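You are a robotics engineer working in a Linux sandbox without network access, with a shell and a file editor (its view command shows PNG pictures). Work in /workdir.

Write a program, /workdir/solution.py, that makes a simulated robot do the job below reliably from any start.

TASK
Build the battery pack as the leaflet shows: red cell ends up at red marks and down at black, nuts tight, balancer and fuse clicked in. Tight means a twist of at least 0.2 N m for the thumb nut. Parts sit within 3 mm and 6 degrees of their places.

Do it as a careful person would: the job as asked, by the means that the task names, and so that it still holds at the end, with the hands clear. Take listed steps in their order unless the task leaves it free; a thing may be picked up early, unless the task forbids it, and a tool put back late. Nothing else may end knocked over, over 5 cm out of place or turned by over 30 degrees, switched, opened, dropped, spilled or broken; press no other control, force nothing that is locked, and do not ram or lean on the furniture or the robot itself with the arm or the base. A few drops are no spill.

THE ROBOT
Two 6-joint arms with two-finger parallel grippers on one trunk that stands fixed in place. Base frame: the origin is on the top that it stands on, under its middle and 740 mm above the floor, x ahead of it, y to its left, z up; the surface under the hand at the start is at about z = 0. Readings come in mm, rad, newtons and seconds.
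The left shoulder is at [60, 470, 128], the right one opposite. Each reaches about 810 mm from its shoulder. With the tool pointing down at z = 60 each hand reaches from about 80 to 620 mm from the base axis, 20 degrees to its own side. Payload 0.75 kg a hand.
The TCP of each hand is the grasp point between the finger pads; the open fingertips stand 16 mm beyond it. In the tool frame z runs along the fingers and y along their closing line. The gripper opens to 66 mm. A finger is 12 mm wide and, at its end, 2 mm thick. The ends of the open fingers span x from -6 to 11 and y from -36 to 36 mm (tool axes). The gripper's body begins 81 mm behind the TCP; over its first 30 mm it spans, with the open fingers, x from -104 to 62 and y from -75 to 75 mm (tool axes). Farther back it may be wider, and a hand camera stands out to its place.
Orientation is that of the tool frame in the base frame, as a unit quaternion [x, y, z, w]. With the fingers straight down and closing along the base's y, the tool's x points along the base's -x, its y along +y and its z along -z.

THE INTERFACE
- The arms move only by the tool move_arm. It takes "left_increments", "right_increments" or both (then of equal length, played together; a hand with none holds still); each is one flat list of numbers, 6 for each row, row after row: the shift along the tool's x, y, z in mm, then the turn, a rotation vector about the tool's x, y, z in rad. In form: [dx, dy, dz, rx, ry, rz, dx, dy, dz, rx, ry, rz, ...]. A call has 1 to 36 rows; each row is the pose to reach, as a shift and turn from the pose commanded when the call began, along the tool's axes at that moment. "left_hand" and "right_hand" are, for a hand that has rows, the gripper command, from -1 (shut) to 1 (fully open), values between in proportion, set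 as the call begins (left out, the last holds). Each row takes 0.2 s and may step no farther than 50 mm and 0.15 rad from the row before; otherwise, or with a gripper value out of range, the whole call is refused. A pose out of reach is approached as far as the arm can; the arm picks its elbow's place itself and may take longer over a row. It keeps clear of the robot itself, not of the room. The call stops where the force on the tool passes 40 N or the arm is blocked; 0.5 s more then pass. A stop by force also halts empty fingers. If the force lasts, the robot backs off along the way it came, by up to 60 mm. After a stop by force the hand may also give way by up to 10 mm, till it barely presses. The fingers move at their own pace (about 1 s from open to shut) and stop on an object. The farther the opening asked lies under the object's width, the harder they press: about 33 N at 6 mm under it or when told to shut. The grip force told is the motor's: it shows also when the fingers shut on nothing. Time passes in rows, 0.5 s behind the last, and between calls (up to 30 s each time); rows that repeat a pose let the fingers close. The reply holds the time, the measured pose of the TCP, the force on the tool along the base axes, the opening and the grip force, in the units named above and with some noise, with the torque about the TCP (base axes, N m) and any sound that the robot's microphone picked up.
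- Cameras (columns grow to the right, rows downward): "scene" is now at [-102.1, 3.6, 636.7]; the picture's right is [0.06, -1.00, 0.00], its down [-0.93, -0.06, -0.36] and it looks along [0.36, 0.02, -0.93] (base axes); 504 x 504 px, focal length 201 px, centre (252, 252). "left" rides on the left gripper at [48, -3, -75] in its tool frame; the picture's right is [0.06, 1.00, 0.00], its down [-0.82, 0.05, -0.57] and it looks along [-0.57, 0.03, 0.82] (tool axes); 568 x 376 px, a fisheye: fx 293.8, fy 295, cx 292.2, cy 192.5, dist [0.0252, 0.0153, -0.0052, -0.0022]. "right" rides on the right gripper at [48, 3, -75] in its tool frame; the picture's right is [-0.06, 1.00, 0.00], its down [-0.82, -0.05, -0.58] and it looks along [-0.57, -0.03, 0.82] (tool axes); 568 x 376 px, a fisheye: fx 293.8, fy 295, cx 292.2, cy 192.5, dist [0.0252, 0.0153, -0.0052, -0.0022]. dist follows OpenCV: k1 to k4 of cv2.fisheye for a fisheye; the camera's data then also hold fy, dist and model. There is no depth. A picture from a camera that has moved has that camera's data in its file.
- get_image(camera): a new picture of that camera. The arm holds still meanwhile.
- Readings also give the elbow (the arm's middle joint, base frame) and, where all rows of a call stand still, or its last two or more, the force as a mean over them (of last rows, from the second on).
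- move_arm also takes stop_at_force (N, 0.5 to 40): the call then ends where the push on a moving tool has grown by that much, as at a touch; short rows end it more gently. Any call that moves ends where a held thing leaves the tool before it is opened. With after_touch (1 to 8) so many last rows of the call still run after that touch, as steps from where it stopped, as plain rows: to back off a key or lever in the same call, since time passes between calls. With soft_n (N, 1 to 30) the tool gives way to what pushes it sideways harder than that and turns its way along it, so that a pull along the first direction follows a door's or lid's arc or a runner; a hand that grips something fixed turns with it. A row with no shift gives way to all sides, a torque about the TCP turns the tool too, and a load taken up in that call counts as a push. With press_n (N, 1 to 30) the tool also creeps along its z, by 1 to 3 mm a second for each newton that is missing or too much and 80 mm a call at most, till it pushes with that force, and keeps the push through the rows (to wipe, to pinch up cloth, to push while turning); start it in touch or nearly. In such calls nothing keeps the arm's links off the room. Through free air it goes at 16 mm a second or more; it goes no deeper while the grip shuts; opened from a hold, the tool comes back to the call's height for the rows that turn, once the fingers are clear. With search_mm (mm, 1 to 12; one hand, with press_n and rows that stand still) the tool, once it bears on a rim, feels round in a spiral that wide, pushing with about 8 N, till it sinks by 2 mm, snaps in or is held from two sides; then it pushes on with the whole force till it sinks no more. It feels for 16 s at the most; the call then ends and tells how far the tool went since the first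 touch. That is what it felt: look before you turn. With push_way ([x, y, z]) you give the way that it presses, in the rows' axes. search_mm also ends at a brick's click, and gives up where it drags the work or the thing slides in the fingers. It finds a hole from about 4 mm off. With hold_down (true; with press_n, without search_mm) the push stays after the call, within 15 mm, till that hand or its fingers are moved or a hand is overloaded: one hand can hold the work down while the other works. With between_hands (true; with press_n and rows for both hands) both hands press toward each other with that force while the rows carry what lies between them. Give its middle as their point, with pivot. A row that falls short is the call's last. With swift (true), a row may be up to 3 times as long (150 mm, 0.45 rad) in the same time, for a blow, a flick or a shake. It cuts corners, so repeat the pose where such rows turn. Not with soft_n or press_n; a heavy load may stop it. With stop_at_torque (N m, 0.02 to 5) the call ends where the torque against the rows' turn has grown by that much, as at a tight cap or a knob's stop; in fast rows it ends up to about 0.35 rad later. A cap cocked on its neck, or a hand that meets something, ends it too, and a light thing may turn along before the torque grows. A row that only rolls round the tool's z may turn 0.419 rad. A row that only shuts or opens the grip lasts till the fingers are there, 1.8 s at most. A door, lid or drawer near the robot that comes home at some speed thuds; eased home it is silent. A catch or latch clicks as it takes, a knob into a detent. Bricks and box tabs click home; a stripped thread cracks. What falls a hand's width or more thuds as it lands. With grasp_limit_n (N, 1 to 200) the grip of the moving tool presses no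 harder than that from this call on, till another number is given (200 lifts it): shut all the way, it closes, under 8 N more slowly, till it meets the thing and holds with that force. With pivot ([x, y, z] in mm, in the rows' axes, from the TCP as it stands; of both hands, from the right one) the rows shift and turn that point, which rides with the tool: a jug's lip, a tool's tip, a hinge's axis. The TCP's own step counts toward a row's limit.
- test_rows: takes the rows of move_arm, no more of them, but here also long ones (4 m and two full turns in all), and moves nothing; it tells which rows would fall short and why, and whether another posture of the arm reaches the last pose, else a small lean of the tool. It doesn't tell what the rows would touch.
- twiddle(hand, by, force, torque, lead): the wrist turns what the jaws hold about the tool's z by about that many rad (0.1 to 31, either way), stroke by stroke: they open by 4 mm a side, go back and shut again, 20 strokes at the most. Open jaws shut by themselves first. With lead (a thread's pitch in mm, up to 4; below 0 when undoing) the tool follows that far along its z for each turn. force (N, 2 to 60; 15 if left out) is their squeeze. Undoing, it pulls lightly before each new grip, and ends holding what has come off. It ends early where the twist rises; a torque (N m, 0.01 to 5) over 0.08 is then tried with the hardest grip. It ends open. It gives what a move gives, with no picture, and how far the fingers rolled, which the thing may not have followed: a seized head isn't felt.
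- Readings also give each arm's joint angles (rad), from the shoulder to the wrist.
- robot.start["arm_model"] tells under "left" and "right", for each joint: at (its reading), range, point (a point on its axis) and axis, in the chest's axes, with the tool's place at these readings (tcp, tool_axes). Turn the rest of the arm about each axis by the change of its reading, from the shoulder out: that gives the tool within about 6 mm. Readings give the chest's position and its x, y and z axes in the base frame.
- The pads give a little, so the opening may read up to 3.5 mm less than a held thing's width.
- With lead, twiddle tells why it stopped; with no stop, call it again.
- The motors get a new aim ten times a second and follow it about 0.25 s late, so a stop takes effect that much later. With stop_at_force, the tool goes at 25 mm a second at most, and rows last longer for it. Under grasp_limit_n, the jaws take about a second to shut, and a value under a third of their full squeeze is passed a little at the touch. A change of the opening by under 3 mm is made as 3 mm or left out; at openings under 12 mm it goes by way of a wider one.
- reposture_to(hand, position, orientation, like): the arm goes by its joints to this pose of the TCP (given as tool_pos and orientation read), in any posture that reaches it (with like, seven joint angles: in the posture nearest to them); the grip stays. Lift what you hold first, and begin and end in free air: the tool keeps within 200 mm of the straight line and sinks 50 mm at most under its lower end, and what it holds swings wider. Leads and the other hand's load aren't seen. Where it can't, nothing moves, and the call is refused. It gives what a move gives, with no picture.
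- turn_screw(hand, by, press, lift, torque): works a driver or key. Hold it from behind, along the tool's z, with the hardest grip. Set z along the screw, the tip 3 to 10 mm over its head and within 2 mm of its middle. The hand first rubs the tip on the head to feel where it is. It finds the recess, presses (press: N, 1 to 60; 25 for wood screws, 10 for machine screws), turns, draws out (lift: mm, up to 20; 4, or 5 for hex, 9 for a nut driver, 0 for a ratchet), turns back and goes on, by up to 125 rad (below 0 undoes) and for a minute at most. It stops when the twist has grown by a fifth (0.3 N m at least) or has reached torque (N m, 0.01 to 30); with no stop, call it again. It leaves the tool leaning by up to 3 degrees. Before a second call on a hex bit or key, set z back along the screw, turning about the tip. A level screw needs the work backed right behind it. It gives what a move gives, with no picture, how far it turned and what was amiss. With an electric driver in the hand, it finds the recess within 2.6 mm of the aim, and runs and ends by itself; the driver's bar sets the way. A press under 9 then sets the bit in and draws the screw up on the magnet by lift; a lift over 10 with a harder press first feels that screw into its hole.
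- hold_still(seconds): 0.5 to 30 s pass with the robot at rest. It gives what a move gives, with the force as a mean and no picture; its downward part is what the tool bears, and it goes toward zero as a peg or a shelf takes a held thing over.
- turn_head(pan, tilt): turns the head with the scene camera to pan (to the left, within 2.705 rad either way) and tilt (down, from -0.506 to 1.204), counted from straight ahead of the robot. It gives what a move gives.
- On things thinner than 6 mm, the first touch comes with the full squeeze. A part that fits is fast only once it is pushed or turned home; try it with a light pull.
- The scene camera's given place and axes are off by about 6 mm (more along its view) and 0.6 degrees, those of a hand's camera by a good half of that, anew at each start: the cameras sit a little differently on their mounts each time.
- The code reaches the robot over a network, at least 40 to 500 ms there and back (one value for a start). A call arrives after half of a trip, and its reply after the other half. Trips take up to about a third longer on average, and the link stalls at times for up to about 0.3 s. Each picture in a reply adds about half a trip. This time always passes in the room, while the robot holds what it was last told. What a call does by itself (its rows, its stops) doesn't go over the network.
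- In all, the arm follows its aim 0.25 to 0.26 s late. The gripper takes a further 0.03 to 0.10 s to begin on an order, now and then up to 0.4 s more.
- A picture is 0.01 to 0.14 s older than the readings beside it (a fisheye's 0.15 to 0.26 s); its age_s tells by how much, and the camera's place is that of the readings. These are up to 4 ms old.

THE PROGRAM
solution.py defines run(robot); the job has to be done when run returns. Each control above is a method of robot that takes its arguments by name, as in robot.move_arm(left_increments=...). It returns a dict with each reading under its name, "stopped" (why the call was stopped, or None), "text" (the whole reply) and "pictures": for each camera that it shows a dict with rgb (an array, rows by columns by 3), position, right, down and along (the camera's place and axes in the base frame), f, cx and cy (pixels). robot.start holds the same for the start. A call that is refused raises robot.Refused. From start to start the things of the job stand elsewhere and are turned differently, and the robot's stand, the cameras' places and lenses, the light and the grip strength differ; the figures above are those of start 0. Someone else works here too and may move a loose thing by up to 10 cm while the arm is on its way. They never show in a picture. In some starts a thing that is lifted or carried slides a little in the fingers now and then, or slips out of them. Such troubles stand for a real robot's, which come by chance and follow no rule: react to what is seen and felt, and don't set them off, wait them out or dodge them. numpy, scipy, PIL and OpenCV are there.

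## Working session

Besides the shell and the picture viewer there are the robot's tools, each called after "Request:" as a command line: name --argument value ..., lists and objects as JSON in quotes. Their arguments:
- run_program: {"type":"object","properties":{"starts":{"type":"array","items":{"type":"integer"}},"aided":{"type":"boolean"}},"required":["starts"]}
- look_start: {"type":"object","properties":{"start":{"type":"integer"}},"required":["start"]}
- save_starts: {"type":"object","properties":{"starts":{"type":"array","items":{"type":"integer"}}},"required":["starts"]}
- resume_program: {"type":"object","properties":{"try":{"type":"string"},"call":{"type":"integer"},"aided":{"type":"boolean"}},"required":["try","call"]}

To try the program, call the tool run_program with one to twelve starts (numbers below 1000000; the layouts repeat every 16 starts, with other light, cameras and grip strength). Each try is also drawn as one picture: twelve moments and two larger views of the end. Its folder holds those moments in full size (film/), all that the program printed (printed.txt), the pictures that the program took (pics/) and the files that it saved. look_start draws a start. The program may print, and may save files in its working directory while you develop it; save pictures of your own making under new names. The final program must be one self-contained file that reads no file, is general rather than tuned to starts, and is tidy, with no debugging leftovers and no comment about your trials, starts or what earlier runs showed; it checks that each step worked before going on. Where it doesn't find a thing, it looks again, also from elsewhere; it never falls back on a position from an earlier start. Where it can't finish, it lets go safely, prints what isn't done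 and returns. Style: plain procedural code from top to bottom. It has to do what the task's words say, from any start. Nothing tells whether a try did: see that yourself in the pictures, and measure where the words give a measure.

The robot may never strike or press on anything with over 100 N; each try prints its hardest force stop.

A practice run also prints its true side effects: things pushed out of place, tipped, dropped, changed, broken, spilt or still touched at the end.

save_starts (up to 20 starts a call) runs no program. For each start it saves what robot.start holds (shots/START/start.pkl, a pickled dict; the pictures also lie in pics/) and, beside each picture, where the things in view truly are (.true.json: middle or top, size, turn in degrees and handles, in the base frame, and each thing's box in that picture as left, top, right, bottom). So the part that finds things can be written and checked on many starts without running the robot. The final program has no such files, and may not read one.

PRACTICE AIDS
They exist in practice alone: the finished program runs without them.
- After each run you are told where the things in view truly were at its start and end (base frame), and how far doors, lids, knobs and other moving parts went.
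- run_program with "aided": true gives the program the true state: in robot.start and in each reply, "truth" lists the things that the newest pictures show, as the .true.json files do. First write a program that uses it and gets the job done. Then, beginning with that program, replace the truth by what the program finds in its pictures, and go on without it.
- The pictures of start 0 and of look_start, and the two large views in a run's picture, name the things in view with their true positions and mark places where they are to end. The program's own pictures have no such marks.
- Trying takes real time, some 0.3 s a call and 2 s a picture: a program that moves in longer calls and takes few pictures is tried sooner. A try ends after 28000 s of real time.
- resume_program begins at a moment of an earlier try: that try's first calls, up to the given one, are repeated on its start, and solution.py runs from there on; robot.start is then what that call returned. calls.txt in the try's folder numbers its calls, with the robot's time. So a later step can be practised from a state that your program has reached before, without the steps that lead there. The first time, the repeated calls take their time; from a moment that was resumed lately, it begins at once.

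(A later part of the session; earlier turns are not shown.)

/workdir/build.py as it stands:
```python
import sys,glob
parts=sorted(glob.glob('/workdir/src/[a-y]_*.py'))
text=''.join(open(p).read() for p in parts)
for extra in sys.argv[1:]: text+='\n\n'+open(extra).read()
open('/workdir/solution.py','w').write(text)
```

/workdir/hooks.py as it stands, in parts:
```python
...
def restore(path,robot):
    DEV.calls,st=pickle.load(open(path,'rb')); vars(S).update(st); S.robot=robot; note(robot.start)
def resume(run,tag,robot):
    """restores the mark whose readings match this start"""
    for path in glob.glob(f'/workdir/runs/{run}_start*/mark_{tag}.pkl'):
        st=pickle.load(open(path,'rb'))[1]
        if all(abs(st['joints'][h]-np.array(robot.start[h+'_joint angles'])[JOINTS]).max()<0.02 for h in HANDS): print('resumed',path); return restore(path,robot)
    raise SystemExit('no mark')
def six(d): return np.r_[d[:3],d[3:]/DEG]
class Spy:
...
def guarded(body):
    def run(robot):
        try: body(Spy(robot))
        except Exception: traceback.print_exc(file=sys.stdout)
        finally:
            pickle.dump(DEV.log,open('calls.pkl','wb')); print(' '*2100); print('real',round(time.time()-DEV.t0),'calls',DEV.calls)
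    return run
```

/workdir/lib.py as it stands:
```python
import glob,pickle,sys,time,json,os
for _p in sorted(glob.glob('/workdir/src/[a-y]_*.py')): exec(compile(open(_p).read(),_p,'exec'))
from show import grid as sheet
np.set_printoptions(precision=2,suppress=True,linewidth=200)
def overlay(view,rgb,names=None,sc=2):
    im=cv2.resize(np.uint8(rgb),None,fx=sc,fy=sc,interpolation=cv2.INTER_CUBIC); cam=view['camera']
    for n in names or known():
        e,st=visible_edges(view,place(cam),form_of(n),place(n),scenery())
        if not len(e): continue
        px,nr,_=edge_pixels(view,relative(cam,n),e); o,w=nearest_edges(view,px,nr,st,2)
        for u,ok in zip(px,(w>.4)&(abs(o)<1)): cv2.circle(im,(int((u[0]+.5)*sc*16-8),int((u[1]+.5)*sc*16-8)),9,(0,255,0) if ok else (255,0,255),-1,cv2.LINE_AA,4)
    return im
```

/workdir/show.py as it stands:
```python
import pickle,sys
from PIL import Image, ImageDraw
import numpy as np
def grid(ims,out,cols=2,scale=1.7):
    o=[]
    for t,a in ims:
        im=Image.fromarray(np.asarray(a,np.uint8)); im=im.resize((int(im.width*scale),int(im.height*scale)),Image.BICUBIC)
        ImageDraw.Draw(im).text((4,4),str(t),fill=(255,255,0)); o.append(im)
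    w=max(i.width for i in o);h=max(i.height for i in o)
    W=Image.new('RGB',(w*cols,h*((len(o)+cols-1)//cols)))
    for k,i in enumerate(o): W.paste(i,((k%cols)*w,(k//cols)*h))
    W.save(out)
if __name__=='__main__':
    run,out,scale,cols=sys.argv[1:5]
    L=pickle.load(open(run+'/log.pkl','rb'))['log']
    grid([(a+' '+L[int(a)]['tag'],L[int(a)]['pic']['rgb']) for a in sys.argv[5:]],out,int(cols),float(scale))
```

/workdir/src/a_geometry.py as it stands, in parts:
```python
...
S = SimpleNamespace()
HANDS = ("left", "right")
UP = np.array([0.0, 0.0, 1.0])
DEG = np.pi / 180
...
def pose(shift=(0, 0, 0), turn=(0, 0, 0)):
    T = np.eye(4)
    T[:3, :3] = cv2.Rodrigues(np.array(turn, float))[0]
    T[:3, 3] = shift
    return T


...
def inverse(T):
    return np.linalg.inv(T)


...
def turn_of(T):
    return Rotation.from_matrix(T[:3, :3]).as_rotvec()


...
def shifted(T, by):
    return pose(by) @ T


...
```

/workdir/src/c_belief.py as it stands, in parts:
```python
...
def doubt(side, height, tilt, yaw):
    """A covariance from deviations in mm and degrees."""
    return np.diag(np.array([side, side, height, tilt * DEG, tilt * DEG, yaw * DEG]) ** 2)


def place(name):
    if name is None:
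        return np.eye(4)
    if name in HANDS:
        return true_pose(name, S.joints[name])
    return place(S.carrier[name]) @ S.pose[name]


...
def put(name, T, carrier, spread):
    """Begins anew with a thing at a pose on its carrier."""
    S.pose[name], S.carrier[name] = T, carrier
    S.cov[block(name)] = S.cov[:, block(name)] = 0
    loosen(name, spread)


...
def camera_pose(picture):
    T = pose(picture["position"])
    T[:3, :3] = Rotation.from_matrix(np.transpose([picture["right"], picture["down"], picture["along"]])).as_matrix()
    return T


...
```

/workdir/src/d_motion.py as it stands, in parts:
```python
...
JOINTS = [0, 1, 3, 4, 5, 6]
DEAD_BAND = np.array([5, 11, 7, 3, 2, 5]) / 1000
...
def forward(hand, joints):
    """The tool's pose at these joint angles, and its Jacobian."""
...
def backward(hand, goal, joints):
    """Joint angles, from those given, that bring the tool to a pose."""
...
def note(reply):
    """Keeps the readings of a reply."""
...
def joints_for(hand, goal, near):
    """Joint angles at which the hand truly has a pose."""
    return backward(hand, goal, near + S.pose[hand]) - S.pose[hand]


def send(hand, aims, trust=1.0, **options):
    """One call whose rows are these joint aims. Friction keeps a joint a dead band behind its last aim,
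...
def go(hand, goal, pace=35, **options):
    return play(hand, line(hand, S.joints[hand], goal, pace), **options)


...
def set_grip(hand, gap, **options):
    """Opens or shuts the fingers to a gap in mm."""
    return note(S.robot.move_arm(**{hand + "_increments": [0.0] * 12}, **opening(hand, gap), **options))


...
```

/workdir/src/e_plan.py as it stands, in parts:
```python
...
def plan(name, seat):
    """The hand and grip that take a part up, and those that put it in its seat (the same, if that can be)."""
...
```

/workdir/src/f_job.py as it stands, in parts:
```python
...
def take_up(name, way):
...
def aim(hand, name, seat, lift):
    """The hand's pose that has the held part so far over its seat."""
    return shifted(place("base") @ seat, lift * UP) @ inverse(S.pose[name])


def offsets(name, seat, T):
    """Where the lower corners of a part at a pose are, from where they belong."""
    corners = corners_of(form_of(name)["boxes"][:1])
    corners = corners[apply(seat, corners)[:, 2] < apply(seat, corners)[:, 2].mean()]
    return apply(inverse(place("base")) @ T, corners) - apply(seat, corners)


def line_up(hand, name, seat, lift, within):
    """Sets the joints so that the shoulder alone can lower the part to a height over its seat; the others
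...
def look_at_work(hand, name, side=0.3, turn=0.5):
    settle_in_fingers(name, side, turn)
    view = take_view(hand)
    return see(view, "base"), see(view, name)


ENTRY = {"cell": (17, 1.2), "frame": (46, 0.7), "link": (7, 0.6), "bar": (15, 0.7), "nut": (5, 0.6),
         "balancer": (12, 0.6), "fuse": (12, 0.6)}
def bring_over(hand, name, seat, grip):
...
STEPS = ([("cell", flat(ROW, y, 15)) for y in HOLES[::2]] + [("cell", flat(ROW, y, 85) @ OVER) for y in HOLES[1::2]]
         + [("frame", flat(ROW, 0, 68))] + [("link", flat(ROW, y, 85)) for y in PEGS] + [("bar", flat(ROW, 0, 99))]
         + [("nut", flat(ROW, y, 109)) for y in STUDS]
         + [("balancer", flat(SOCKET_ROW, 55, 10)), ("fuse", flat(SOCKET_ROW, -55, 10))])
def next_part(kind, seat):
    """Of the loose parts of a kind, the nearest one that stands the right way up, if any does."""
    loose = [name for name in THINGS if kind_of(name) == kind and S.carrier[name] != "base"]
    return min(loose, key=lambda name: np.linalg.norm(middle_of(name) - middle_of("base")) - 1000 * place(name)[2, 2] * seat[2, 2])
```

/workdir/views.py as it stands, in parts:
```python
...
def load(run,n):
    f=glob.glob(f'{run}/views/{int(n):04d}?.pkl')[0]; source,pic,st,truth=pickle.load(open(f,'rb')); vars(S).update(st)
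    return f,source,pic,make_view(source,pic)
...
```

View /workdir/v/a.png

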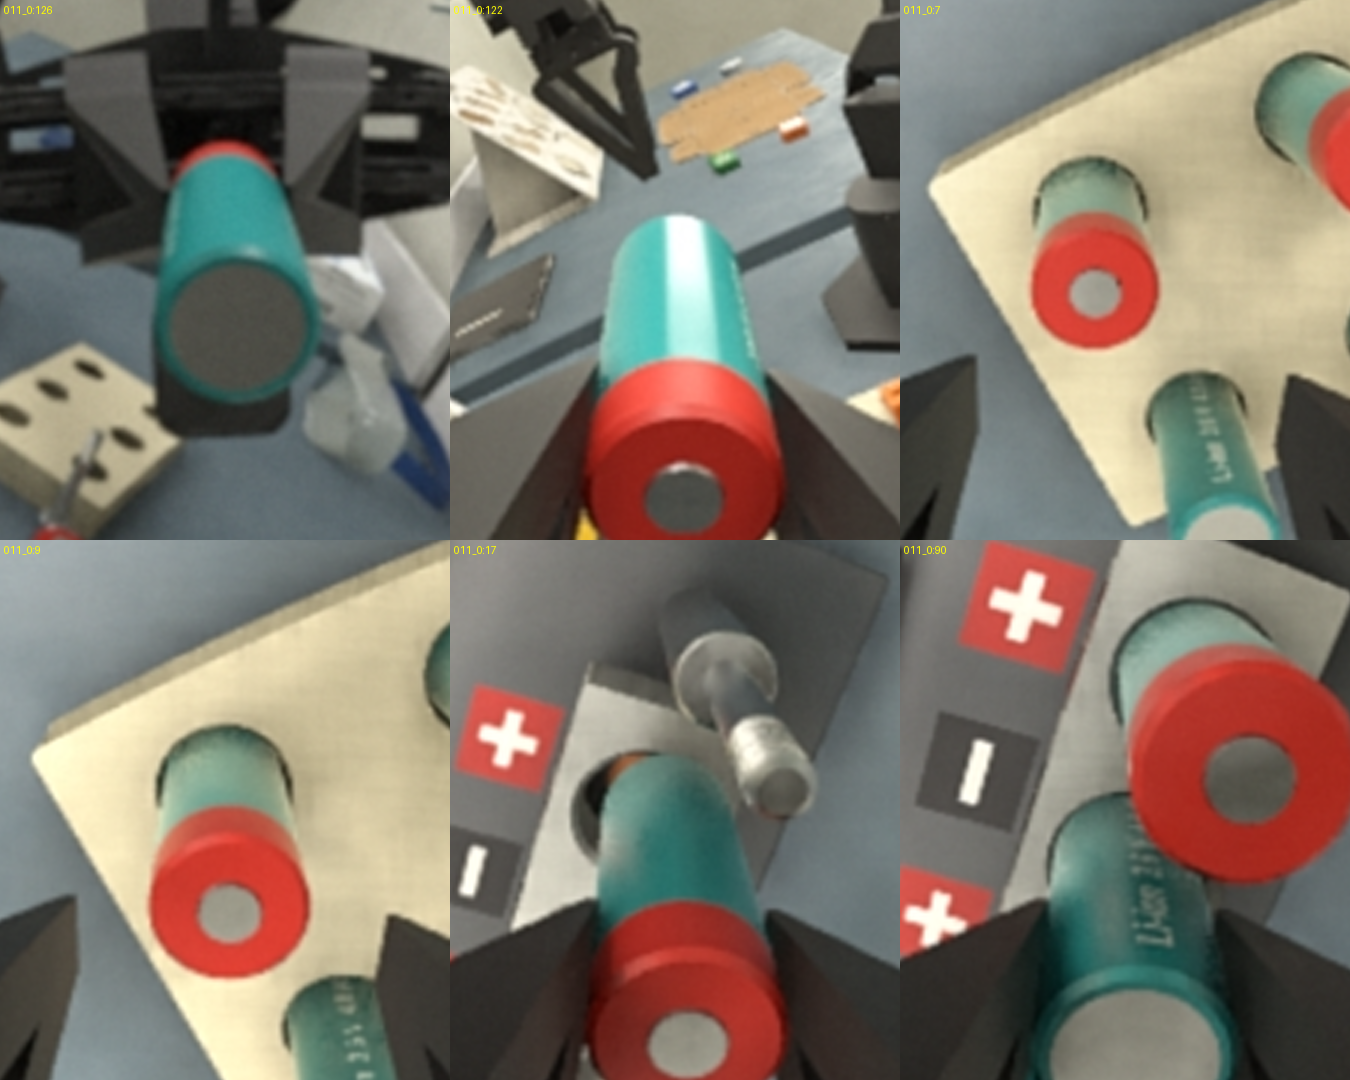

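```bash
cd /workdir && python3 - <<'E'
s=open('hooks.py').read(); i=s.index('def resume('); j=s.index('def six(')
s=s[:i]+'''def resume(robot):
    """restores the newest mark whose readings match this start; returns its tag"""
    for path in sorted(glob.glob('/workdir/runs/*/mark_*.pkl'),key=os.path.getmtime,reverse=True):
        st=pickle.load(open(path,'rb'))[1]
        if 'read' not in st and all(abs(st['joints'][h]-np.array(robot.start[h+'_joint angles'])[JOINTS]).max()<0.004 for h in HANDS):
            print('resumed',path); restore(path,robot); return path.split('mark_')[1][:-4]
    raise SystemExit('no mark')
'''+s[j:]
open('hooks.py','w').write(s)
E
cat > exp5.py <<'E'
def body(robot):
    i=int(resume(robot))+1
    kind,seat=STEPS[i]
    for k in range(3):
        name=next_part(kind,seat); a,b=plan(name,seat)
        was=S.pose[name],S.carrier[name]
        if take_up(name,a): break
        print('FAILED take'); put(name,*was,doubt(3,1,3,3)); set_grip(a.hand,50)
    h=b.hand
    seat=bring_over(h,name,seat,b.grip); entry,within=ENTRY[kind]
    show=lambda t:print('!',t,offsets(name,seat,place(name)).mean(0),S.reply[h+'_contact_force'])
    off=pose((0,6,0))@seat
    lowered=line_up(h,name,off,entry+2,1); show('lined')
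    for z in (2,-2,-6,-10,-14):
        T=joints_for(h,aim(h,name,off,entry+z),S.joints[h]); send(h,[T+DEAD_BAND*S.slack[h]*(1,0,1,1,1,1)+(0,.011,0,0,0,0)]*3,0); show(z)
    go(h,aim(h,name,seat,entry+8)); look_at_work(h,name,1,3)
    for d in ((0,3,0),(-3,0,0),(0,0,0)):
        off=pose(d)@seat; line_up(h,name,off,entry+1,1); show('lined')
        st=note(robot.move_arm(**{h+'_increments':[0.]*12},press_n=8,search_mm=5,push_way=list(-place(h)[2,:3]))); print('!',st, S.reply['text'][:400] if not st else ''); show('searched')
        look_at_work(h,name,1,3); show('looked')
        S.aim[h]=S.joints[h]; S.slack[h]=np.zeros(6)
        go(h,shifted(place(h),(entry+8-offsets(name,seat,place(name))[:,2].min())*UP),pace=8); show('up'); look_at_work(h,name,1,3)
run=guarded(body)
E
python3 build.py hooks.py exp5.py; grep '== mark' runs/011_start{0,8}/printed.txt
```

```text
runs/011_start0/printed.txt:== mark survey call 4 t=25.7 real=67
runs/011_start0/printed.txt:== mark 0 call 24 t=60.2 real=126
runs/011_start0/printed.txt:== mark 1 call 44 t=91.7 real=191
runs/011_start0/printed.txt:== mark 2 call 75 t=138.7 real=291
runs/011_start0/printed.txt:== mark 3 call 93 t=168.6 real=358
runs/011_start0/printed.txt:== mark 4 call 111 t=200.1 real=434
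runs/011_start8/printed.txt:== mark survey call 4 t=27.9 real=67
runs/011_start8/printed.txt:== mark 0 call 22 t=63.4 real=128
runs/011_start8/printed.txt:== mark 1 call 40 t=97.9 real=200
runs/011_start8/printed.txt:== mark 2 call 65 t=146.2 real=298
runs/011_start8/printed.txt:== mark 3 call 83 t=181.2 real=371
```

Request:
resume_program --try "011_start0" --call 24

```text
start 0: the program crashed; ended at 61 s after 0 calls; force stops 0; side effects: none; picture: runs/012_start0/film.png
truly, at the start (base frame, mm): pack base middle [205.0, 45.0, 58.0], turned -88.0 degrees; round cell middle [270.0, 328.0, 40.0], turned -113.0 degrees; round cell middle [238.0, 397.0, 40.0], turned -63.0 degrees; round cell middle [198.0, 301.0, 40.0], turned -13.0 degrees; round cell middle [250.0, 280.0, 40.0], turned 37.0 degrees; round cell middle [218.0, 349.0, 40.0], turned 87.0 degrees; round cell middle [290.0, 376.0, 40.0], turned 137.0 degrees; cell frame middle [45.0, 190.0, 12.0], turned -73.0 degrees; clamp bar middle [41.0, -235.0, 5.0], turned -83.0 degrees; cell link middle [148.0, -177.0, 15.0], turned -93.0 degrees; cell link middle [149.0, -249.0, 15.0], turned -89.0 degrees; cell link middle [149.0, -321.0, 15.0], turned -85.0 degrees; thumb nut middle [239.0, -293.0, 15.0], turned -90.0 degrees; thumb nut middle [204.0, -338.0, 15.0], turned -90.0 degrees; balancer module middle [228.0, -173.0, 30.0], turned -90.0 degrees; fuse middle [229.0, -236.0, 26.0], turned -90.0 degrees
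truly, at the end (base frame, mm): pack base middle [205.0, 45.0, 58.0], turned -88.0 degrees; round cell middle [270.0, 328.0, 40.0], turned -113.0 degrees; round cell middle [238.0, 397.0, 40.0], turned -63.0 degrees; round cell middle [224.0, 121.0, 50.0], turned -33.0 degrees; round cell middle [250.0, 280.0, 40.0], turned 37.0 degrees; round cell middle [218.0, 349.0, 40.0], turned 87.0 degrees; round cell middle [290.0, 376.0, 40.0], turned 137.0 degrees; cell frame middle [45.0, 190.0, 12.0], turned -73.0 degrees; clamp bar middle [41.0, -235.0, 5.0], turned -83.0 degrees; cell link middle [148.0, -177.0, 15.0], turned -93.0 degrees; cell link middle [149.0, -249.0, 15.0], turned -89.0 degrees; cell link middle [149.0, -321.0, 15.0], turned -85.0 degrees; thumb nut middle [239.0, -293.0, 15.0], turned -90.0 degrees; thumb nut middle [204.0, -338.0, 15.0], turned -90.0 degrees; balancer module middle [228.0, -173.0, 30.0], turned -90.0 degrees; fuse middle [229.0, -236.0, 26.0], turned -90.0 degrees
                                                                                                                                                                                                                                                                                                                                                                                                                                                                                                                                                                                                                                                                                                                                                                                                                                                                                                                                                                                                                                                                                                                                                                                                                                                                                                                                                                                                                                  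                                                                                                                                                                                                                                                                                                                                                                                                                                                                                                                                                                                                                                                                                                                                                  
real 77 calls 0
no mark
```

```bash
cd /workdir && d=$(ls -d runs/* | tail -1); echo $d; sed -n '/^! lined/,$p' $d/printed.txt | grep -v offsets | cut -c1-420
```

```text
runs/012_start0
```

```bash
cd /workdir && python3 - <<'E'
s=open('hooks.py').read(); i=s.index('def resume('); j=s.index('def six(')
s=s[:i]+'''def resume(robot):
    """restores the newest mark whose readings match this start; returns its tag"""
    for path in sorted(glob.glob('/workdir/runs/*/mark_*.pkl'),key=os.path.getmtime,reverse=True):
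        st=pickle.load(open(path,'rb'))[1]
        if 'read' in st: continue
        S.arm=st['arm']
        if all(np.linalg.norm(forward(h,st['joints'][h])[0][:3,3]-robot.start[h+'_tool_pos'])<1 for h in HANDS):
            print('resumed',path); restore(path,robot); return path.split('mark_')[1][:-4]
    raise RuntimeError('no mark')
'''+s[j:]
s=s.replace("print(' '*2100)","print(' '*1900)")
open('hooks.py','w').write(s)
E
python3 build.py hooks.py exp5.py
```

```text
(no output)
```

Request:
resume_program --try "011_start0" --call 24

```text
start 0: the program ran to its end; ended at 61 s after 0 calls; force stops 0; side effects: none; picture: runs/013_start0/film.png
truly, at the start (base frame, mm): pack base middle [205.0, 45.0, 58.0], turned -88.0 degrees; round cell middle [270.0, 328.0, 40.0], turned -113.0 degrees; round cell middle [238.0, 397.0, 40.0], turned -63.0 degrees; round cell middle [198.0, 301.0, 40.0], turned -13.0 degrees; round cell middle [250.0, 280.0, 40.0], turned 37.0 degrees; round cell middle [218.0, 349.0, 40.0], turned 87.0 degrees; round cell middle [290.0, 376.0, 40.0], turned 137.0 degrees; cell frame middle [45.0, 190.0, 12.0], turned -73.0 degrees; clamp bar middle [41.0, -235.0, 5.0], turned -83.0 degrees; cell link middle [148.0, -177.0, 15.0], turned -93.0 degrees; cell link middle [149.0, -249.0, 15.0], turned -89.0 degrees; cell link middle [149.0, -321.0, 15.0], turned -85.0 degrees; thumb nut middle [239.0, -293.0, 15.0], turned -90.0 degrees; thumb nut middle [204.0, -338.0, 15.0], turned -90.0 degrees; balancer module middle [228.0, -173.0, 30.0], turned -90.0 degrees; fuse middle [229.0, -236.0, 26.0], turned -90.0 degrees
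truly, at the end (base frame, mm): pack base middle [205.0, 45.0, 58.0], turned -88.0 degrees; round cell middle [270.0, 328.0, 40.0], turned -113.0 degrees; round cell middle [238.0, 397.0, 40.0], turned -63.0 degrees; round cell middle [224.0, 121.0, 50.0], turned -33.0 degrees; round cell middle [250.0, 280.0, 40.0], turned 37.0 degrees; round cell middle [218.0, 349.0, 40.0], turned 87.0 degrees; round cell middle [290.0, 376.0, 40.0], turned 137.0 degrees; cell frame middle [45.0, 190.0, 12.0], turned -73.0 degrees; clamp bar middle [41.0, -235.0, 5.0], turned -83.0 degrees; cell link middle [148.0, -177.0, 15.0], turned -93.0 degrees; cell link middle [149.0, -249.0, 15.0], turned -89.0 degrees; cell link middle [149.0, -321.0, 15.0], turned -85.0 degrees; thumb nut middle [239.0, -293.0, 15.0], turned -90.0 degrees; thumb nut middle [204.0, -338.0, 15.0], turned -90.0 degrees; balancer module middle [228.0, -173.0, 30.0], turned -90.0 degrees; fuse middle [229.0, -236.0, 26.0], turned -90.0 degrees
Traceback (most recent call last):
  File "solution.py", line 1270, in run
    try: body(Spy(robot))
         ~~~~^^^^^^^^^^^^
  File "solution.py", line 1278, in body
    i=int(resume(robot))+1
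          ~~~~~~^^^^^^^
  File "solution.py", line 1234, in resume
    raise RuntimeError('no mark')
RuntimeError: no mark
                                                                                                                                                                                                                                                                                                                                                                                                                                                                                                                                                                                                                                                                                                                                                                                                                                                                                                                                                                                                                                                                                                                                                                                                                                                                                                                                                                                                                                                                                                                                                                                                                                                                                                                                                                                                                                                                                                                                                                            
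real 1 calls 0
```

```bash
cd /workdir && d=$(ls -d runs/* | tail -1); echo $d; sed -n '/^! lined/,$p' $d/printed.txt | grep -v offsets | cut -c1-420
```

```text
runs/013_start0
```

```bash
cd /workdir && sed -n '20,28p' runs/011_start0/calls.txt | cut -c1-150; ls runs/013_start0 runs/013_start0/*/ | head -30; head -3 runs/009_start0/printed.txt | cut -c1-200; python3 - <<'E'
from lib import *
st=pickle.load(open('runs/011_start0/mark_0.pkl','rb'))[1]; print(st.keys()); S.arm=st['arm']
for h in HANDS: print(forward(h,st['joints'][h])[0][:3,3])
c=pickle.load(open('runs/011_start0/calls.pkl','rb'))
for x in c:
    if x[0] in (22,23,25): print(x[0],x[3]['left_tool_pos'],x[3]['right_tool_pos'])
E
```

```text
20 56.4 s move_arm
21 56.6 s get_image
22 58.5 s move_arm
23 60.2 s move_arm
24 60.4 s get_image
25 65.1 s move_arm
26 65.3 s get_image
27 67.4 s move_arm
28 67.6 s get_image
runs/013_start0:
calls.pkl
calls.txt
film
film.png
pics
printed.txt
solution.py

runs/013_start0/film/:
00_60s.png
01_60s.png
02_60s.png
03_60s.png
04_60s.png
05_60s.png
06_61s.png
07_61s.png
08_61s.png
09_61s.png
10_61s.png
11_61s.png

runs/013_start0/pics/:
034_left.json
034_left.png
                                                                                                                                                                                                        
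real 213 calls 0
dict_keys(['random', 'pose', 'carrier', 'cov', 'gap', 'joints', 'mount', 'arm', 'slack', 'judged', 'aim'])
[227.11 120.29 130.14]
[ 223.9 -378.   200. ]
22 [226.1, 117.9, 82.3] [223.9, -378.0, 200.0]
23 [226.0, 119.6, 129.6] [223.9, -378.0, 200.0]
25 [274.2, 325.9, 135.6] [223.9, -378.1, 200.0]
```

```bash
cd /workdir && sed -i "s/robot.start\[h+'_tool_pos'\])<1 for h in HANDS)/robot.start[h+'_tool_pos'])<2.5 for h in HANDS)/; s/raise RuntimeError('no mark')/raise RuntimeError('no mark '+str([robot.start[h+'_tool_pos'] for h in HANDS])+str(len(glob.glob('\/workdir\/runs\/*\/mark_*.pkl'))))/" hooks.py && python3 build.py hooks.py exp5.py; python3 - <<'E'
# creep between a reply and the next picture
from lib import *
for k in (0,1):
    c={x[0]:x for x in pickle.load(open(f'runs/011_start{k}/calls.pkl','rb'))}; out=[]
    for f in sorted(glob.glob(f'runs/011_start{k}/views/*l.pkl'))[1:]:
        n=int(os.path.basename(f)[:4]); source,pic,st,_=pickle.load(open(f,'rb')); S.arm=st['arm']
        if n-1 in c: out.append(np.linalg.norm(forward('left',st['joints']['left'])[0][:3,3]-c[n-1][3]['left_tool_pos']))
    print(np.round(out,1))
E
```

```text
[0.8 0.7 1.1 1.4 1.2 1.2 1.4 0.4 0.3 1.3 1.6 1.2 1.3 0.2 0.7 1.3 1.1 1.3 1.1 1.1 1.3 1.1 0.6 0.9 1.2 1.3 1.1 1.3 0.7 0.7 2.  1.6 1.3 1.2 0.8 0.4 1.3]
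[0.5 0.9 1.  1.5 1.6 1.9 1.6 1.8 1.5 1.6 0.5 0.5 0.7 1.4 1.2 1.2 0.2 0.5 1.1 1.2 1.5 1.1 1.  0.8 1.4 1.5 1.8 1.8 0.3 0.4 2.1 1.7 1.6 2.  0.4 0.5 2.2]
```

Request:
resume_program --try "011_start0" --call 24

```text
start 0: the program ran to its end; ended at 158 s after 40 calls; force stops 0; side effects: bp cell0 is still touched; picture: runs/014_start0/film.png
truly, at the start (base frame, mm): pack base middle [205.0, 45.0, 58.0], turned -88.0 degrees; round cell middle [270.0, 328.0, 40.0], turned -113.0 degrees; round cell middle [238.0, 397.0, 40.0], turned -63.0 degrees; round cell middle [198.0, 301.0, 40.0], turned -13.0 degrees; round cell middle [250.0, 280.0, 40.0], turned 37.0 degrees; round cell middle [218.0, 349.0, 40.0], turned 87.0 degrees; round cell middle [290.0, 376.0, 40.0], turned 137.0 degrees; cell frame middle [45.0, 190.0, 12.0], turned -73.0 degrees; clamp bar middle [41.0, -235.0, 5.0], turned -83.0 degrees; cell link middle [148.0, -177.0, 15.0], turned -93.0 degrees; cell link middle [149.0, -249.0, 15.0], turned -89.0 degrees; cell link middle [149.0, -321.0, 15.0], turned -85.0 degrees; thumb nut middle [239.0, -293.0, 15.0], turned -90.0 degrees; thumb nut middle [204.0, -338.0, 15.0], turned -90.0 degrees; balancer module middle [228.0, -173.0, 30.0], turned -90.0 degrees; fuse middle [229.0, -236.0, 26.0], turned -90.0 degrees
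truly, at the end (base frame, mm): pack base middle [205.0, 45.0, 58.0], turned -88.0 degrees; round cell middle [217.0, 62.0, 71.0], turned -150.0 degrees; round cell middle [238.0, 398.0, 40.0], turned -63.0 degrees; round cell middle [224.0, 121.0, 50.0], turned -33.0 degrees; round cell middle [249.0, 280.0, 40.0], turned 37.0 degrees; round cell middle [218.0, 350.0, 40.0], turned 87.0 degrees; round cell middle [289.0, 376.0, 40.0], turned 137.0 degrees; cell frame middle [45.0, 190.0, 12.0], turned -73.0 degrees; clamp bar middle [41.0, -235.0, 5.0], turned -83.0 degrees; cell link middle [148.0, -177.0, 15.0], turned -93.0 degrees; cell link middle [149.0, -249.0, 15.0], turned -89.0 degrees; cell link middle [149.0, -321.0, 15.0], turned -85.0 degrees; thumb nut middle [239.0, -293.0, 15.0], turned -90.0 degrees; thumb nut middle [204.0, -338.0, 15.0], turned -90.0 degrees; balancer module middle [228.0, -173.0, 30.0], turned -90.0 degrees; fuse middle [229.0, -236.0, 26.0], turned -90.0 degrees
.1]
ri
! searched [-0.9 -1.7 -4.1] [8.6, -9.1, 5.4]
   <62> left offsets [-1.   0.8 -0.6  2.   0.7 -2.2]
   <62> base: 0.86  step [-0.2 -0.3  0.1 -0.1  0.1  0.1] (0.3s)
   <62> cell 5: 0.67  step [-0.8  0.5  1.7  0.5  0.7 -0. ] (0.5s)
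! looked [ 0.4 -0.3 -2.3] [8.6, -9.1, 5.4]
   [63] move l r5  t=157.3 p=[222.8, 61.2, 93.2] F=[3.9, -1.1, -4.3] gap=20.0  
! up [-4.1  5.5 16.2] [3.9, -1.1, -4.3]
   <64> left offsets [-1.   0.8 -0.6  1.9  0.7 -2.2]
   <64> base: 0.85  step [-3.6 -0.2  1.2 -0.1  0.5 -0. ] (0.3s)
   <64> cell 5: 0.65  step [ 3.7 -1.3  0.2 -1.5 -5.  -0.2] (0.5s)
                                                                                                                                                                                                                                                                                                                                                                                                                                                                                                                                                                                                                                                                                                                                                                                                                                                                                                                                                                                                                                                                                                                                                                                                                                                                                                                                                                                                                                                                                                                                                                                                                                                                                                                                                                                                                                                                                                                                                                            
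real 197 calls 64
```

```bash
cd /workdir && d=$(ls -d runs/* | tail -1); echo $d; sed -n '/^! lined/,$p' $d/printed.txt | grep -v offsets | cut -c1-420
```

```text
runs/014_start0
! lined [-0.7  5.4 25.1] [2.6, -7.4, -1.5]
   [41] move l r3  t=87.1 p=[227.3, 63.0, 101.0] F=[-1.8, 4.5, 1.2] gap=20.0  
! 2 [-1.4  6.9 17.7] [-1.8, 4.5, 1.2]
   [42] move l r3  t=88.4 p=[227.7, 61.9, 101.0] F=[-0.9, 0.7, 7.3] gap=20.0  
! -2 [-0.9  5.5 17.7] [-0.9, 0.7, 7.3]
   [43] move l r3  t=89.7 p=[228.1, 59.5, 100.6] F=[1.5, -4.5, 12.4] gap=20.0  
! -6 [-0.2  2.2 17.2] [1.5, -4.5, 12.4]
   [44] move l r3  t=91.0 p=[228.4, 58.1, 100.4] F=[1.7, -6.1, 13.7] gap=20.0  
! -10 [ 0.3  0.1 17. ] [1.7, -6.1, 13.7]
   [45] move l r3  t=92.4 p=[228.9, 56.4, 99.5] F=[1.3, -2.6, 15.6] gap=20.0  
! -14 [ 1.  -2.3 16.1] [1.3, -2.6, 15.6]
   [46] move l r2  t=93.5 p=[229.9, 56.6, 107.4] F=[-3.2, 7.4, -3.0] gap=20.0  
   <47> base: 0.90  step [ 0.2 -0.3  0.2 -0.1 -0.   0. ] (0.2s)
   <47> cell 5: 0.69  step [-8.1  2.4  1.3  2.5  8.8 -0.1] (0.5s)
   [48] move l r3  t=95.8 p=[228.4, 60.5, 107.6] F=[3.2, -10.2, -0.7] gap=20.0  
line up 0.87 [-2.4  0.  -0.5  2.  -1.6 -2.2]
! lined [ 1.2  1.4 24.8] [3.2, -10.2, -0.7]
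   [49] move l r2 {'press_n': 8, 'search_mm': 5, 'push_way': [np.float64(0.15600749489963278), np.float64(0.016825250838533694), np.float64(0.9876125643977931)]} t=105.2 p=[223.9, 63.5, 87.7] F=[1.4, -2.2, 1.8] gap=20.0 stopped in row 2 (left hand): it sank and bears again, or is held from two sides; the commanded pose is now the measured one the left tool went since the first touch: [-5.4, 4.7, -13.1] stopped in row
! stopped in row 2 (left hand): it sank and bears again, or is held from two sides; the commanded pose is now the measured one 
! searched [-1.7  2.5  4.9] [1.4, -2.2, 1.8]
   <50> base: 0.87  step [ 0.2 -0.5  0.1 -0.1 -0.   0. ] (0.7s)
   <50> cell 5: 0.72  step [ 3.7 -1.   1.2 -1.1 -3.8  0.2] (0.5s)
! looked [ 0.4 -0.5  6.1] [1.4, -2.2, 1.8]
   [51] move l r4  t=108.3 p=[223.8, 64.7, 105.2] F=[0.2, -0.6, -6.4] gap=20.0  
! up [-1.4  0.9 23.7] [0.2, -0.6, -6.4]
   <52> base: 0.91  step [ 0.2  0.   0.1 -0.  -0.  -0. ] (0.2s)
   <52> cell 5: 0.71  step [-0.5 -0.2  0.1 -0.2  0.4  0. ] (0.5s)
   [53] move l r2  t=110.5 p=[225.6, 58.3, 103.3] F=[-2.7, 9.4, -2.8] gap=20.0  
line up 1.93 [-1.3  0.   2.5 -1.6  3.   0.8]
   [54] move l r2  t=111.6 p=[226.5, 54.9, 106.5] F=[1.1, 0.0, -6.1] gap=20.0  
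line up 2.72 [-1.2  0.  -5.   0.5 -3.3  1.7]
   [55] move l r2  t=112.7 p=[225.3, 56.4, 106.7] F=[3.2, -6.4, -2.0] gap=20.0  
line up 0.3 [ 0.7  0.  -2.2 -1.   2.1  4.1]
! lined [-2.6 -1.4 24.8] [3.2, -6.4, -2.0]
   [56] move l r2 {'press_n': 8, 'search_mm': 5, 'push_way': [np.float64(0.08891358872132753), np.float64(0.009752485445028729), np.float64(0.9959915986723928)]} t=131.0 p=[229.5, 48.9, 96.0] F=[0.7, -0.4, 12.9] gap=20.0  the left tool went since the first touch: [3.6, -4.6, -3.3]
! None time_s: 131.0
left_tool_pos: [229.5, 48.9, 96.0]
left_orientation: [0.593, 0.802, -0.034, 0.062]
left_contact_force: [0.7, -0.4, 12.9]
left_mean force: [0.26, 0.6, 9.42]
left_wrist_torque: [0.29, 0.16, -0.15]
left_finger_gap: 20.0
left_grasp_force: 33.3
left_joint angles: [1.192, 0.295, 0.0, 1.628, -0.007, 1.079, -0.082]
left_elbow: [114.0, 335.9, 398.0]
right_tool_pos: [224.0, -378.7, 200.0]
righ
! searched [  2.2 -11.2  14. ] [0.7, -0.4, 12.9]
   <57> base: 0.92  step [-0.5  0.2 -0.   0.   0.1 -0.1] (0.4s)
   <57> cell 5: 0.58  step [-1.5  0.5  3.2  0.6  2.   0. ] (0.6s)
! looked [ 3.1 -9.2 17.6] [0.7, -0.4, 12.9]
   [58] move l r2  t=133.4 p=[228.4, 51.7, 96.1] F=[1.2, 0.3, -1.5] gap=20.0  
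! up [ 0.8 -6.  17.3] [1.2, 0.3, -1.5]
   <59> base: 0.95  step [ 0.2  0.1 -0.   0.  -0.  -0. ] (0.2s)
   <59> cell 5: 0.56  step [ 0.2  0.1  0.1  0.  -0.3  0.1] (0.5s)
   [60] move l r2  t=135.6 p=[226.5, 57.7, 94.5] F=[4.4, -10.9, -0.1] gap=20.0  
line up 0.92 [ 3.7  0.   7.  -3.6 -8.6  4.4]
! lined [-0.9  0.1 15.9] [4.4, -10.9, -0.1]
   [61] move l r2 {'press_n': 8, 'search_mm': 5, 'push_way': [np.float64(0.10735415510533153), np.float64(0.010936069194069128), np.float64(0.9941606964229787)]} t=154.4 p=[225.2, 56.9, 74.7] F=[8.6, -9.1, 5.4] gap=20.0  the left tool went since the first touch: [-1.1, -0.2, -1.3]
! None time_s: 154.4
left_tool_pos: [225.2, 56.9, 74.7]
left_orientation: [0.583, 0.809, -0.032, 0.068]
left_contact_force: [8.6, -9.1, 5.4]
left_mean force: [0.27, -0.71, 9.28]
left_wrist_torque: [-0.01, -0.01, -0.06]
left_finger_gap: 20.0
left_grasp_force: 33.4
left_joint angles: [1.199, 0.291, 0.0, 1.712, -0.024, 0.99, -0.037]
left_elbow: [111.9, 336.9, 398.1]
right_tool_pos: [224.0, -378.7, 200.1]
ri
! searched [-0.9 -1.7 -4.1] [8.6, -9.1, 5.4]
   <62> base: 0.86  step [-0.2 -0.3  0.1 -0.1  0.1  0.1] (0.3s)
   <62> cell 5: 0.67  step [-0.8  0.5  1.7  0.5  0.7 -0. ] (0.5s)
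! looked [ 0.4 -0.3 -2.3] [8.6, -9.1, 5.4]
   [63] move l r5  t=157.3 p=[222.8, 61.2, 93.2] F=[3.9, -1.1, -4.3] gap=20.0  
! up [-4.1  5.5 16.2] [3.9, -1.1, -4.3]
   <64> base: 0.85  step [-3.6 -0.2  1.2 -0.1  0.5 -0. ] (0.3s)
   <64> cell 5: 0.65  step [ 3.7 -1.3  0.2 -1.5 -5.  -0.2] (0.5s)
                                                                                                                                                                                                                                                                                                                                                                                                                                    
real 197 calls 64
```

```bash
cd /workdir && cat > exp5.py <<'E'
def body(robot):
    i=int(resume(robot))+1; h='left'
    np.set_printoptions(precision=2,suppress=True,linewidth=200)
    T0=shifted(place(h),(0,-20,30)); rng=np.random.default_rng(1)
    for k in range(7):
        goal=shifted(T0,rng.normal(size=3)*(12,12,8)*(1 if k%2==0 else .3)); want=joints_for(h,goal,S.joints[h])
        go(h,goal); out=[(S.joints[h]-want)*1000]; P=[S.reply[h+'_tool_pos']]
        if k<4:
            pic=robot.get_image(camera=h)['pictures'][h]; T=camera_pose(pic)@inverse(S.mount[h]); print('! pic',T[:3,3],pic.get('age_s'),(backward(h,T,S.joints[h])-want)*1000)
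        for j in range(2):
            note(robot.hold_still(seconds=.5)); out.append((S.joints[h]-want)*1000); P.append(S.reply[h+'_tool_pos'])
        for p,o in zip(P,out): print('!',k,p,o)
        print('! slack',S.slack[h])
run=guarded(body)
E
python3 build.py hooks.py exp5.py
```

```text
(no output)
```

Request:
resume_program --try "011_start0" --call 24

```text
start 0: the program ran to its end; ended at 87 s after 25 calls; force stops 0; side effects: none; picture: runs/015_start0/film.png
truly, at the start (base frame, mm): pack base middle [205.0, 45.0, 58.0], turned -88.0 degrees; round cell middle [270.0, 328.0, 40.0], turned -113.0 degrees; round cell middle [238.0, 397.0, 40.0], turned -63.0 degrees; round cell middle [198.0, 301.0, 40.0], turned -13.0 degrees; round cell middle [250.0, 280.0, 40.0], turned 37.0 degrees; round cell middle [218.0, 349.0, 40.0], turned 87.0 degrees; round cell middle [290.0, 376.0, 40.0], turned 137.0 degrees; cell frame middle [45.0, 190.0, 12.0], turned -73.0 degrees; clamp bar middle [41.0, -235.0, 5.0], turned -83.0 degrees; cell link middle [148.0, -177.0, 15.0], turned -93.0 degrees; cell link middle [149.0, -249.0, 15.0], turned -89.0 degrees; cell link middle [149.0, -321.0, 15.0], turned -85.0 degrees; thumb nut middle [239.0, -293.0, 15.0], turned -90.0 degrees; thumb nut middle [204.0, -338.0, 15.0], turned -90.0 degrees; balancer module middle [228.0, -173.0, 30.0], turned -90.0 degrees; fuse middle [229.0, -236.0, 26.0], turned -90.0 degrees
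truly, at the end (base frame, mm): pack base middle [205.0, 45.0, 58.0], turned -88.0 degrees; round cell middle [270.0, 328.0, 40.0], turned -113.0 degrees; round cell middle [238.0, 397.0, 40.0], turned -63.0 degrees; round cell middle [224.0, 121.0, 50.0], turned -33.0 degrees; round cell middle [250.0, 280.0, 40.0], turned 37.0 degrees; round cell middle [218.0, 349.0, 40.0], turned 87.0 degrees; round cell middle [290.0, 376.0, 40.0], turned 137.0 degrees; cell frame middle [45.0, 190.0, 12.0], turned -73.0 degrees; clamp bar middle [41.0, -235.0, 5.0], turned -83.0 degrees; cell link middle [148.0, -177.0, 15.0], turned -93.0 degrees; cell link middle [149.0, -249.0, 15.0], turned -89.0 degrees; cell link middle [149.0, -321.0, 15.0], turned -85.0 degrees; thumb nut middle [239.0, -293.0, 15.0], turned -90.0 degrees; thumb nut middle [204.0, -338.0, 15.0], turned -90.0 degrees; balancer module middle [228.0, -173.0, 30.0], turned -90.0 degrees; fuse middle [229.0, -236.0, 26.0], turned -90.0 degrees
98.0, 159.7] [ 3.66  4.81 -7.28  0.72  3.2   6.95]
! slack [-1.  1. -1.  1.  1. -1.]
   [47] move l r2  t=84.0 p=[216.1, 96.8, 161.4] F=[4.9, -10.4, 1.5] gap=28.9  
   [48] hold r r0 {'seconds': 0.5} t=85.2 p=[223.7, -378.3, 199.9] F=[0.4, 1.1, -0.1] gap=65.9  
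   [49] hold r r0 {'seconds': 0.5} t=86.4 p=[223.7, -378.3, 199.9] F=[0.4, 1.4, -0.2] gap=65.9  
! 6 [216.1, 96.8, 161.4] [ 0.23 -5.18  3.2   0.53 -4.07 -7.87]
! 6 [216.0, 96.9, 161.4] [ 0.37 -5.6   3.78  0.53 -4.22 -7.72]
! 6 [215.9, 97.0, 161.4] [ 0.51 -6.02  4.35  0.52 -4.36 -7.57]
! slack [ 1. -1.  1.  1. -1.  1.]
                                                                                                                                                                                                                                                                                                                                                                                                                                                                                                                                                                                                                                                                                                                                                                                                                                                                                                                                                                                                                                                                                                                                                                                                                                                                                                                                                                                                                                                                                                                                                                                                                                                                                                                                                                                                                                                                                                                                                                            
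real 36 calls 49
```

```bash
cd /workdir && d=$(ls -d runs/* | tail -1); echo $d; grep '^!' $d/printed.txt | cut -c1-200
```

```text
runs/015_start0
! pic [231.09 112.18 160.28] 0.214 [ -5.04  -4.98  15.07  -0.33 -11.4   -3.8 ]
! 0 [229.9, 111.6, 159.8] [ -1.39  -3.16  14.26  -0.96 -10.12   0.14]
! 0 [229.9, 111.3, 159.9] [-1.08 -2.33 12.81 -0.96 -9.49  0.41]
! 0 [229.9, 111.2, 160.0] [-1.   -2.12 12.19 -0.92 -9.11 -1.15]
! slack [ 1.  1. -1. -1.  1. -1.]
! pic [223.78 103.21 161.92] 0.229 [-5.53  1.91 -4.91 -1.61  1.7  -7.01]
! 1 [222.8, 102.9, 161.8] [-3.21  3.57 -6.81 -1.08  4.93 -4.04]
! 1 [222.8, 102.6, 161.9] [-2.41  3.32 -6.75 -2.16  3.49 -3.  ]
! 1 [222.8, 102.5, 161.9] [-2.31  3.62 -7.16 -2.16  3.6  -2.91]
! slack [ 1.  1. -1. -1.  1.  1.]
! pic [219.99 105.97 163.64] 0.224 [-3.91 -2.22  0.65  6.74 -6.75 -2.29]
! 2 [219.2, 105.4, 163.5] [-0.8  -0.51 -1.15  5.29 -5.11  1.88]
! 2 [219.0, 105.5, 163.4] [-0.43 -0.99 -0.16  5.27 -5.6   2.29]
! 2 [218.8, 105.5, 163.5] [ 0.04 -1.3  -0.09  5.27 -5.34  2.74]
! slack [ 1. -1.  1.  1. -1.  1.]
! pic [228.44 100.63 161.32] 0.229 [-5.96  1.74 -1.84  3.04  2.39 -4.46]
! 3 [227.2, 100.2, 161.1] [-1.82  3.17 -2.99  1.18  4.74 -0.38]
! 3 [227.4, 100.1, 161.2] [-3.02  2.98 -3.13  2.91  3.96 -1.88]
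! 3 [227.6, 100.0, 161.3] [-3.38  3.48 -4.16  2.92  4.46 -2.26]
! slack [-1.  1. -1. -1.  1. -1.]
! 4 [217.5, 96.5, 156.4] [ 1.8   1.22 -1.74 -4.17 -4.66  6.73]
! 4 [217.4, 96.8, 156.1] [ 1.23  1.47 -1.11 -3.06 -3.9   5.94]
! 4 [217.3, 96.8, 156.2] [ 1.46  1.29 -1.2  -3.06 -3.61  6.16]
! slack [ 1. -1.  1. -1. -1.  1.]
! 5 [226.6, 98.2, 159.5] [ 4.15  3.94 -5.41  0.71  2.23  7.5 ]
! 5 [226.7, 98.1, 159.6] [ 4.02  4.31 -6.26  0.71  2.69  7.34]
! 5 [226.9, 98.0, 159.7] [ 3.66  4.81 -7.28  0.72  3.2   6.95]
! slack [-1.  1. -1.  1.  1. -1.]
! 6 [216.1, 96.8, 161.4] [ 0.23 -5.18  3.2   0.53 -4.07 -7.87]
! 6 [216.0, 96.9, 161.4] [ 0.37 -5.6   3.78  0.53 -4.22 -7.72]
! 6 [215.9, 97.0, 161.4] [ 0.51 -6.02  4.35  0.52 -4.36 -7.57]
! slack [ 1. -1.  1.  1. -1.  1.]
```

```bash
cd /workdir && export OMP_NUM_THREADS=1 && python3 - <<'E'
from lib import *
# is the picture's stated place the read tool pose times a mount, plus an error fixed in the base frame?
for k in (0,1,4,8):
    c={x[0]:x for x in pickle.load(open(f'runs/011_start{k}/calls.pkl','rb'))}; A=[];b=[];R=[]
    for f in sorted(glob.glob(f'runs/011_start{k}/views/*l.pkl'))[1:]:
        n=int(os.path.basename(f)[:4]); source,pic,st,_=pickle.load(open(f,'rb'))
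        if n-1 not in c: continue
        r=c[n-1][3]; T=pose(r['left_tool_pos'],Rotation.from_quat(r['left_orientation']).as_rotvec())
        A.append(np.c_[T[:3,:3],np.eye(3)]); b.append(pic['position']-T[:3,3]); R.append(turn_of(inverse(st['mount']['left'])@inverse(T)@camera_pose(pic))/DEG)
    A=np.vstack(A); b=np.hstack(b); x=np.linalg.lstsq(A,b,rcond=None)[0]; print(k,x,(A@x-b).std(),'rot',np.mean(R,0),np.std(R,0),'fitted cam',st['pose']['left camera'][:3,3],'mount',st['mount']['left'][:3,3])
E
```

```text
0 [ 48.05  -2.72 -74.58   0.73  -0.49   0.4 ] 0.2333554839909514 rot [-0.08  0.   -0.03] [0.09 0.05 0.04] fitted cam [ 51.34  -6.89 -78.63] mount [ 47.13  -3.35 -75.  ]
1 [ 47.96  -2.87 -74.33   0.86   0.81   0.87] 0.18774903842476304 rot [-0.04  0.    0.02] [0.07 0.05 0.05] fitted cam [ 48.02  -5.28 -71.37] mount [ 47.15  -2.16 -74.99]
4 [ 47.96  -2.83 -74.56  -0.    -0.75   0.36] 0.16812013275584323 rot [-0.07 -0.04 -0.01] [0.05 0.05 0.04] fitted cam [ 52.78  -0.07 -80.4 ] mount [ 47.93  -3.49 -75.28]
8 [ 47.92  -2.89 -74.62   0.48   0.58   0.38] 0.1574981060511515 rot [-0.01 -0.05 -0.01] [0.06 0.06 0.05] fitted cam [ 44.62  -4.   -72.22] mount [ 47.33  -2.47 -74.91]
```

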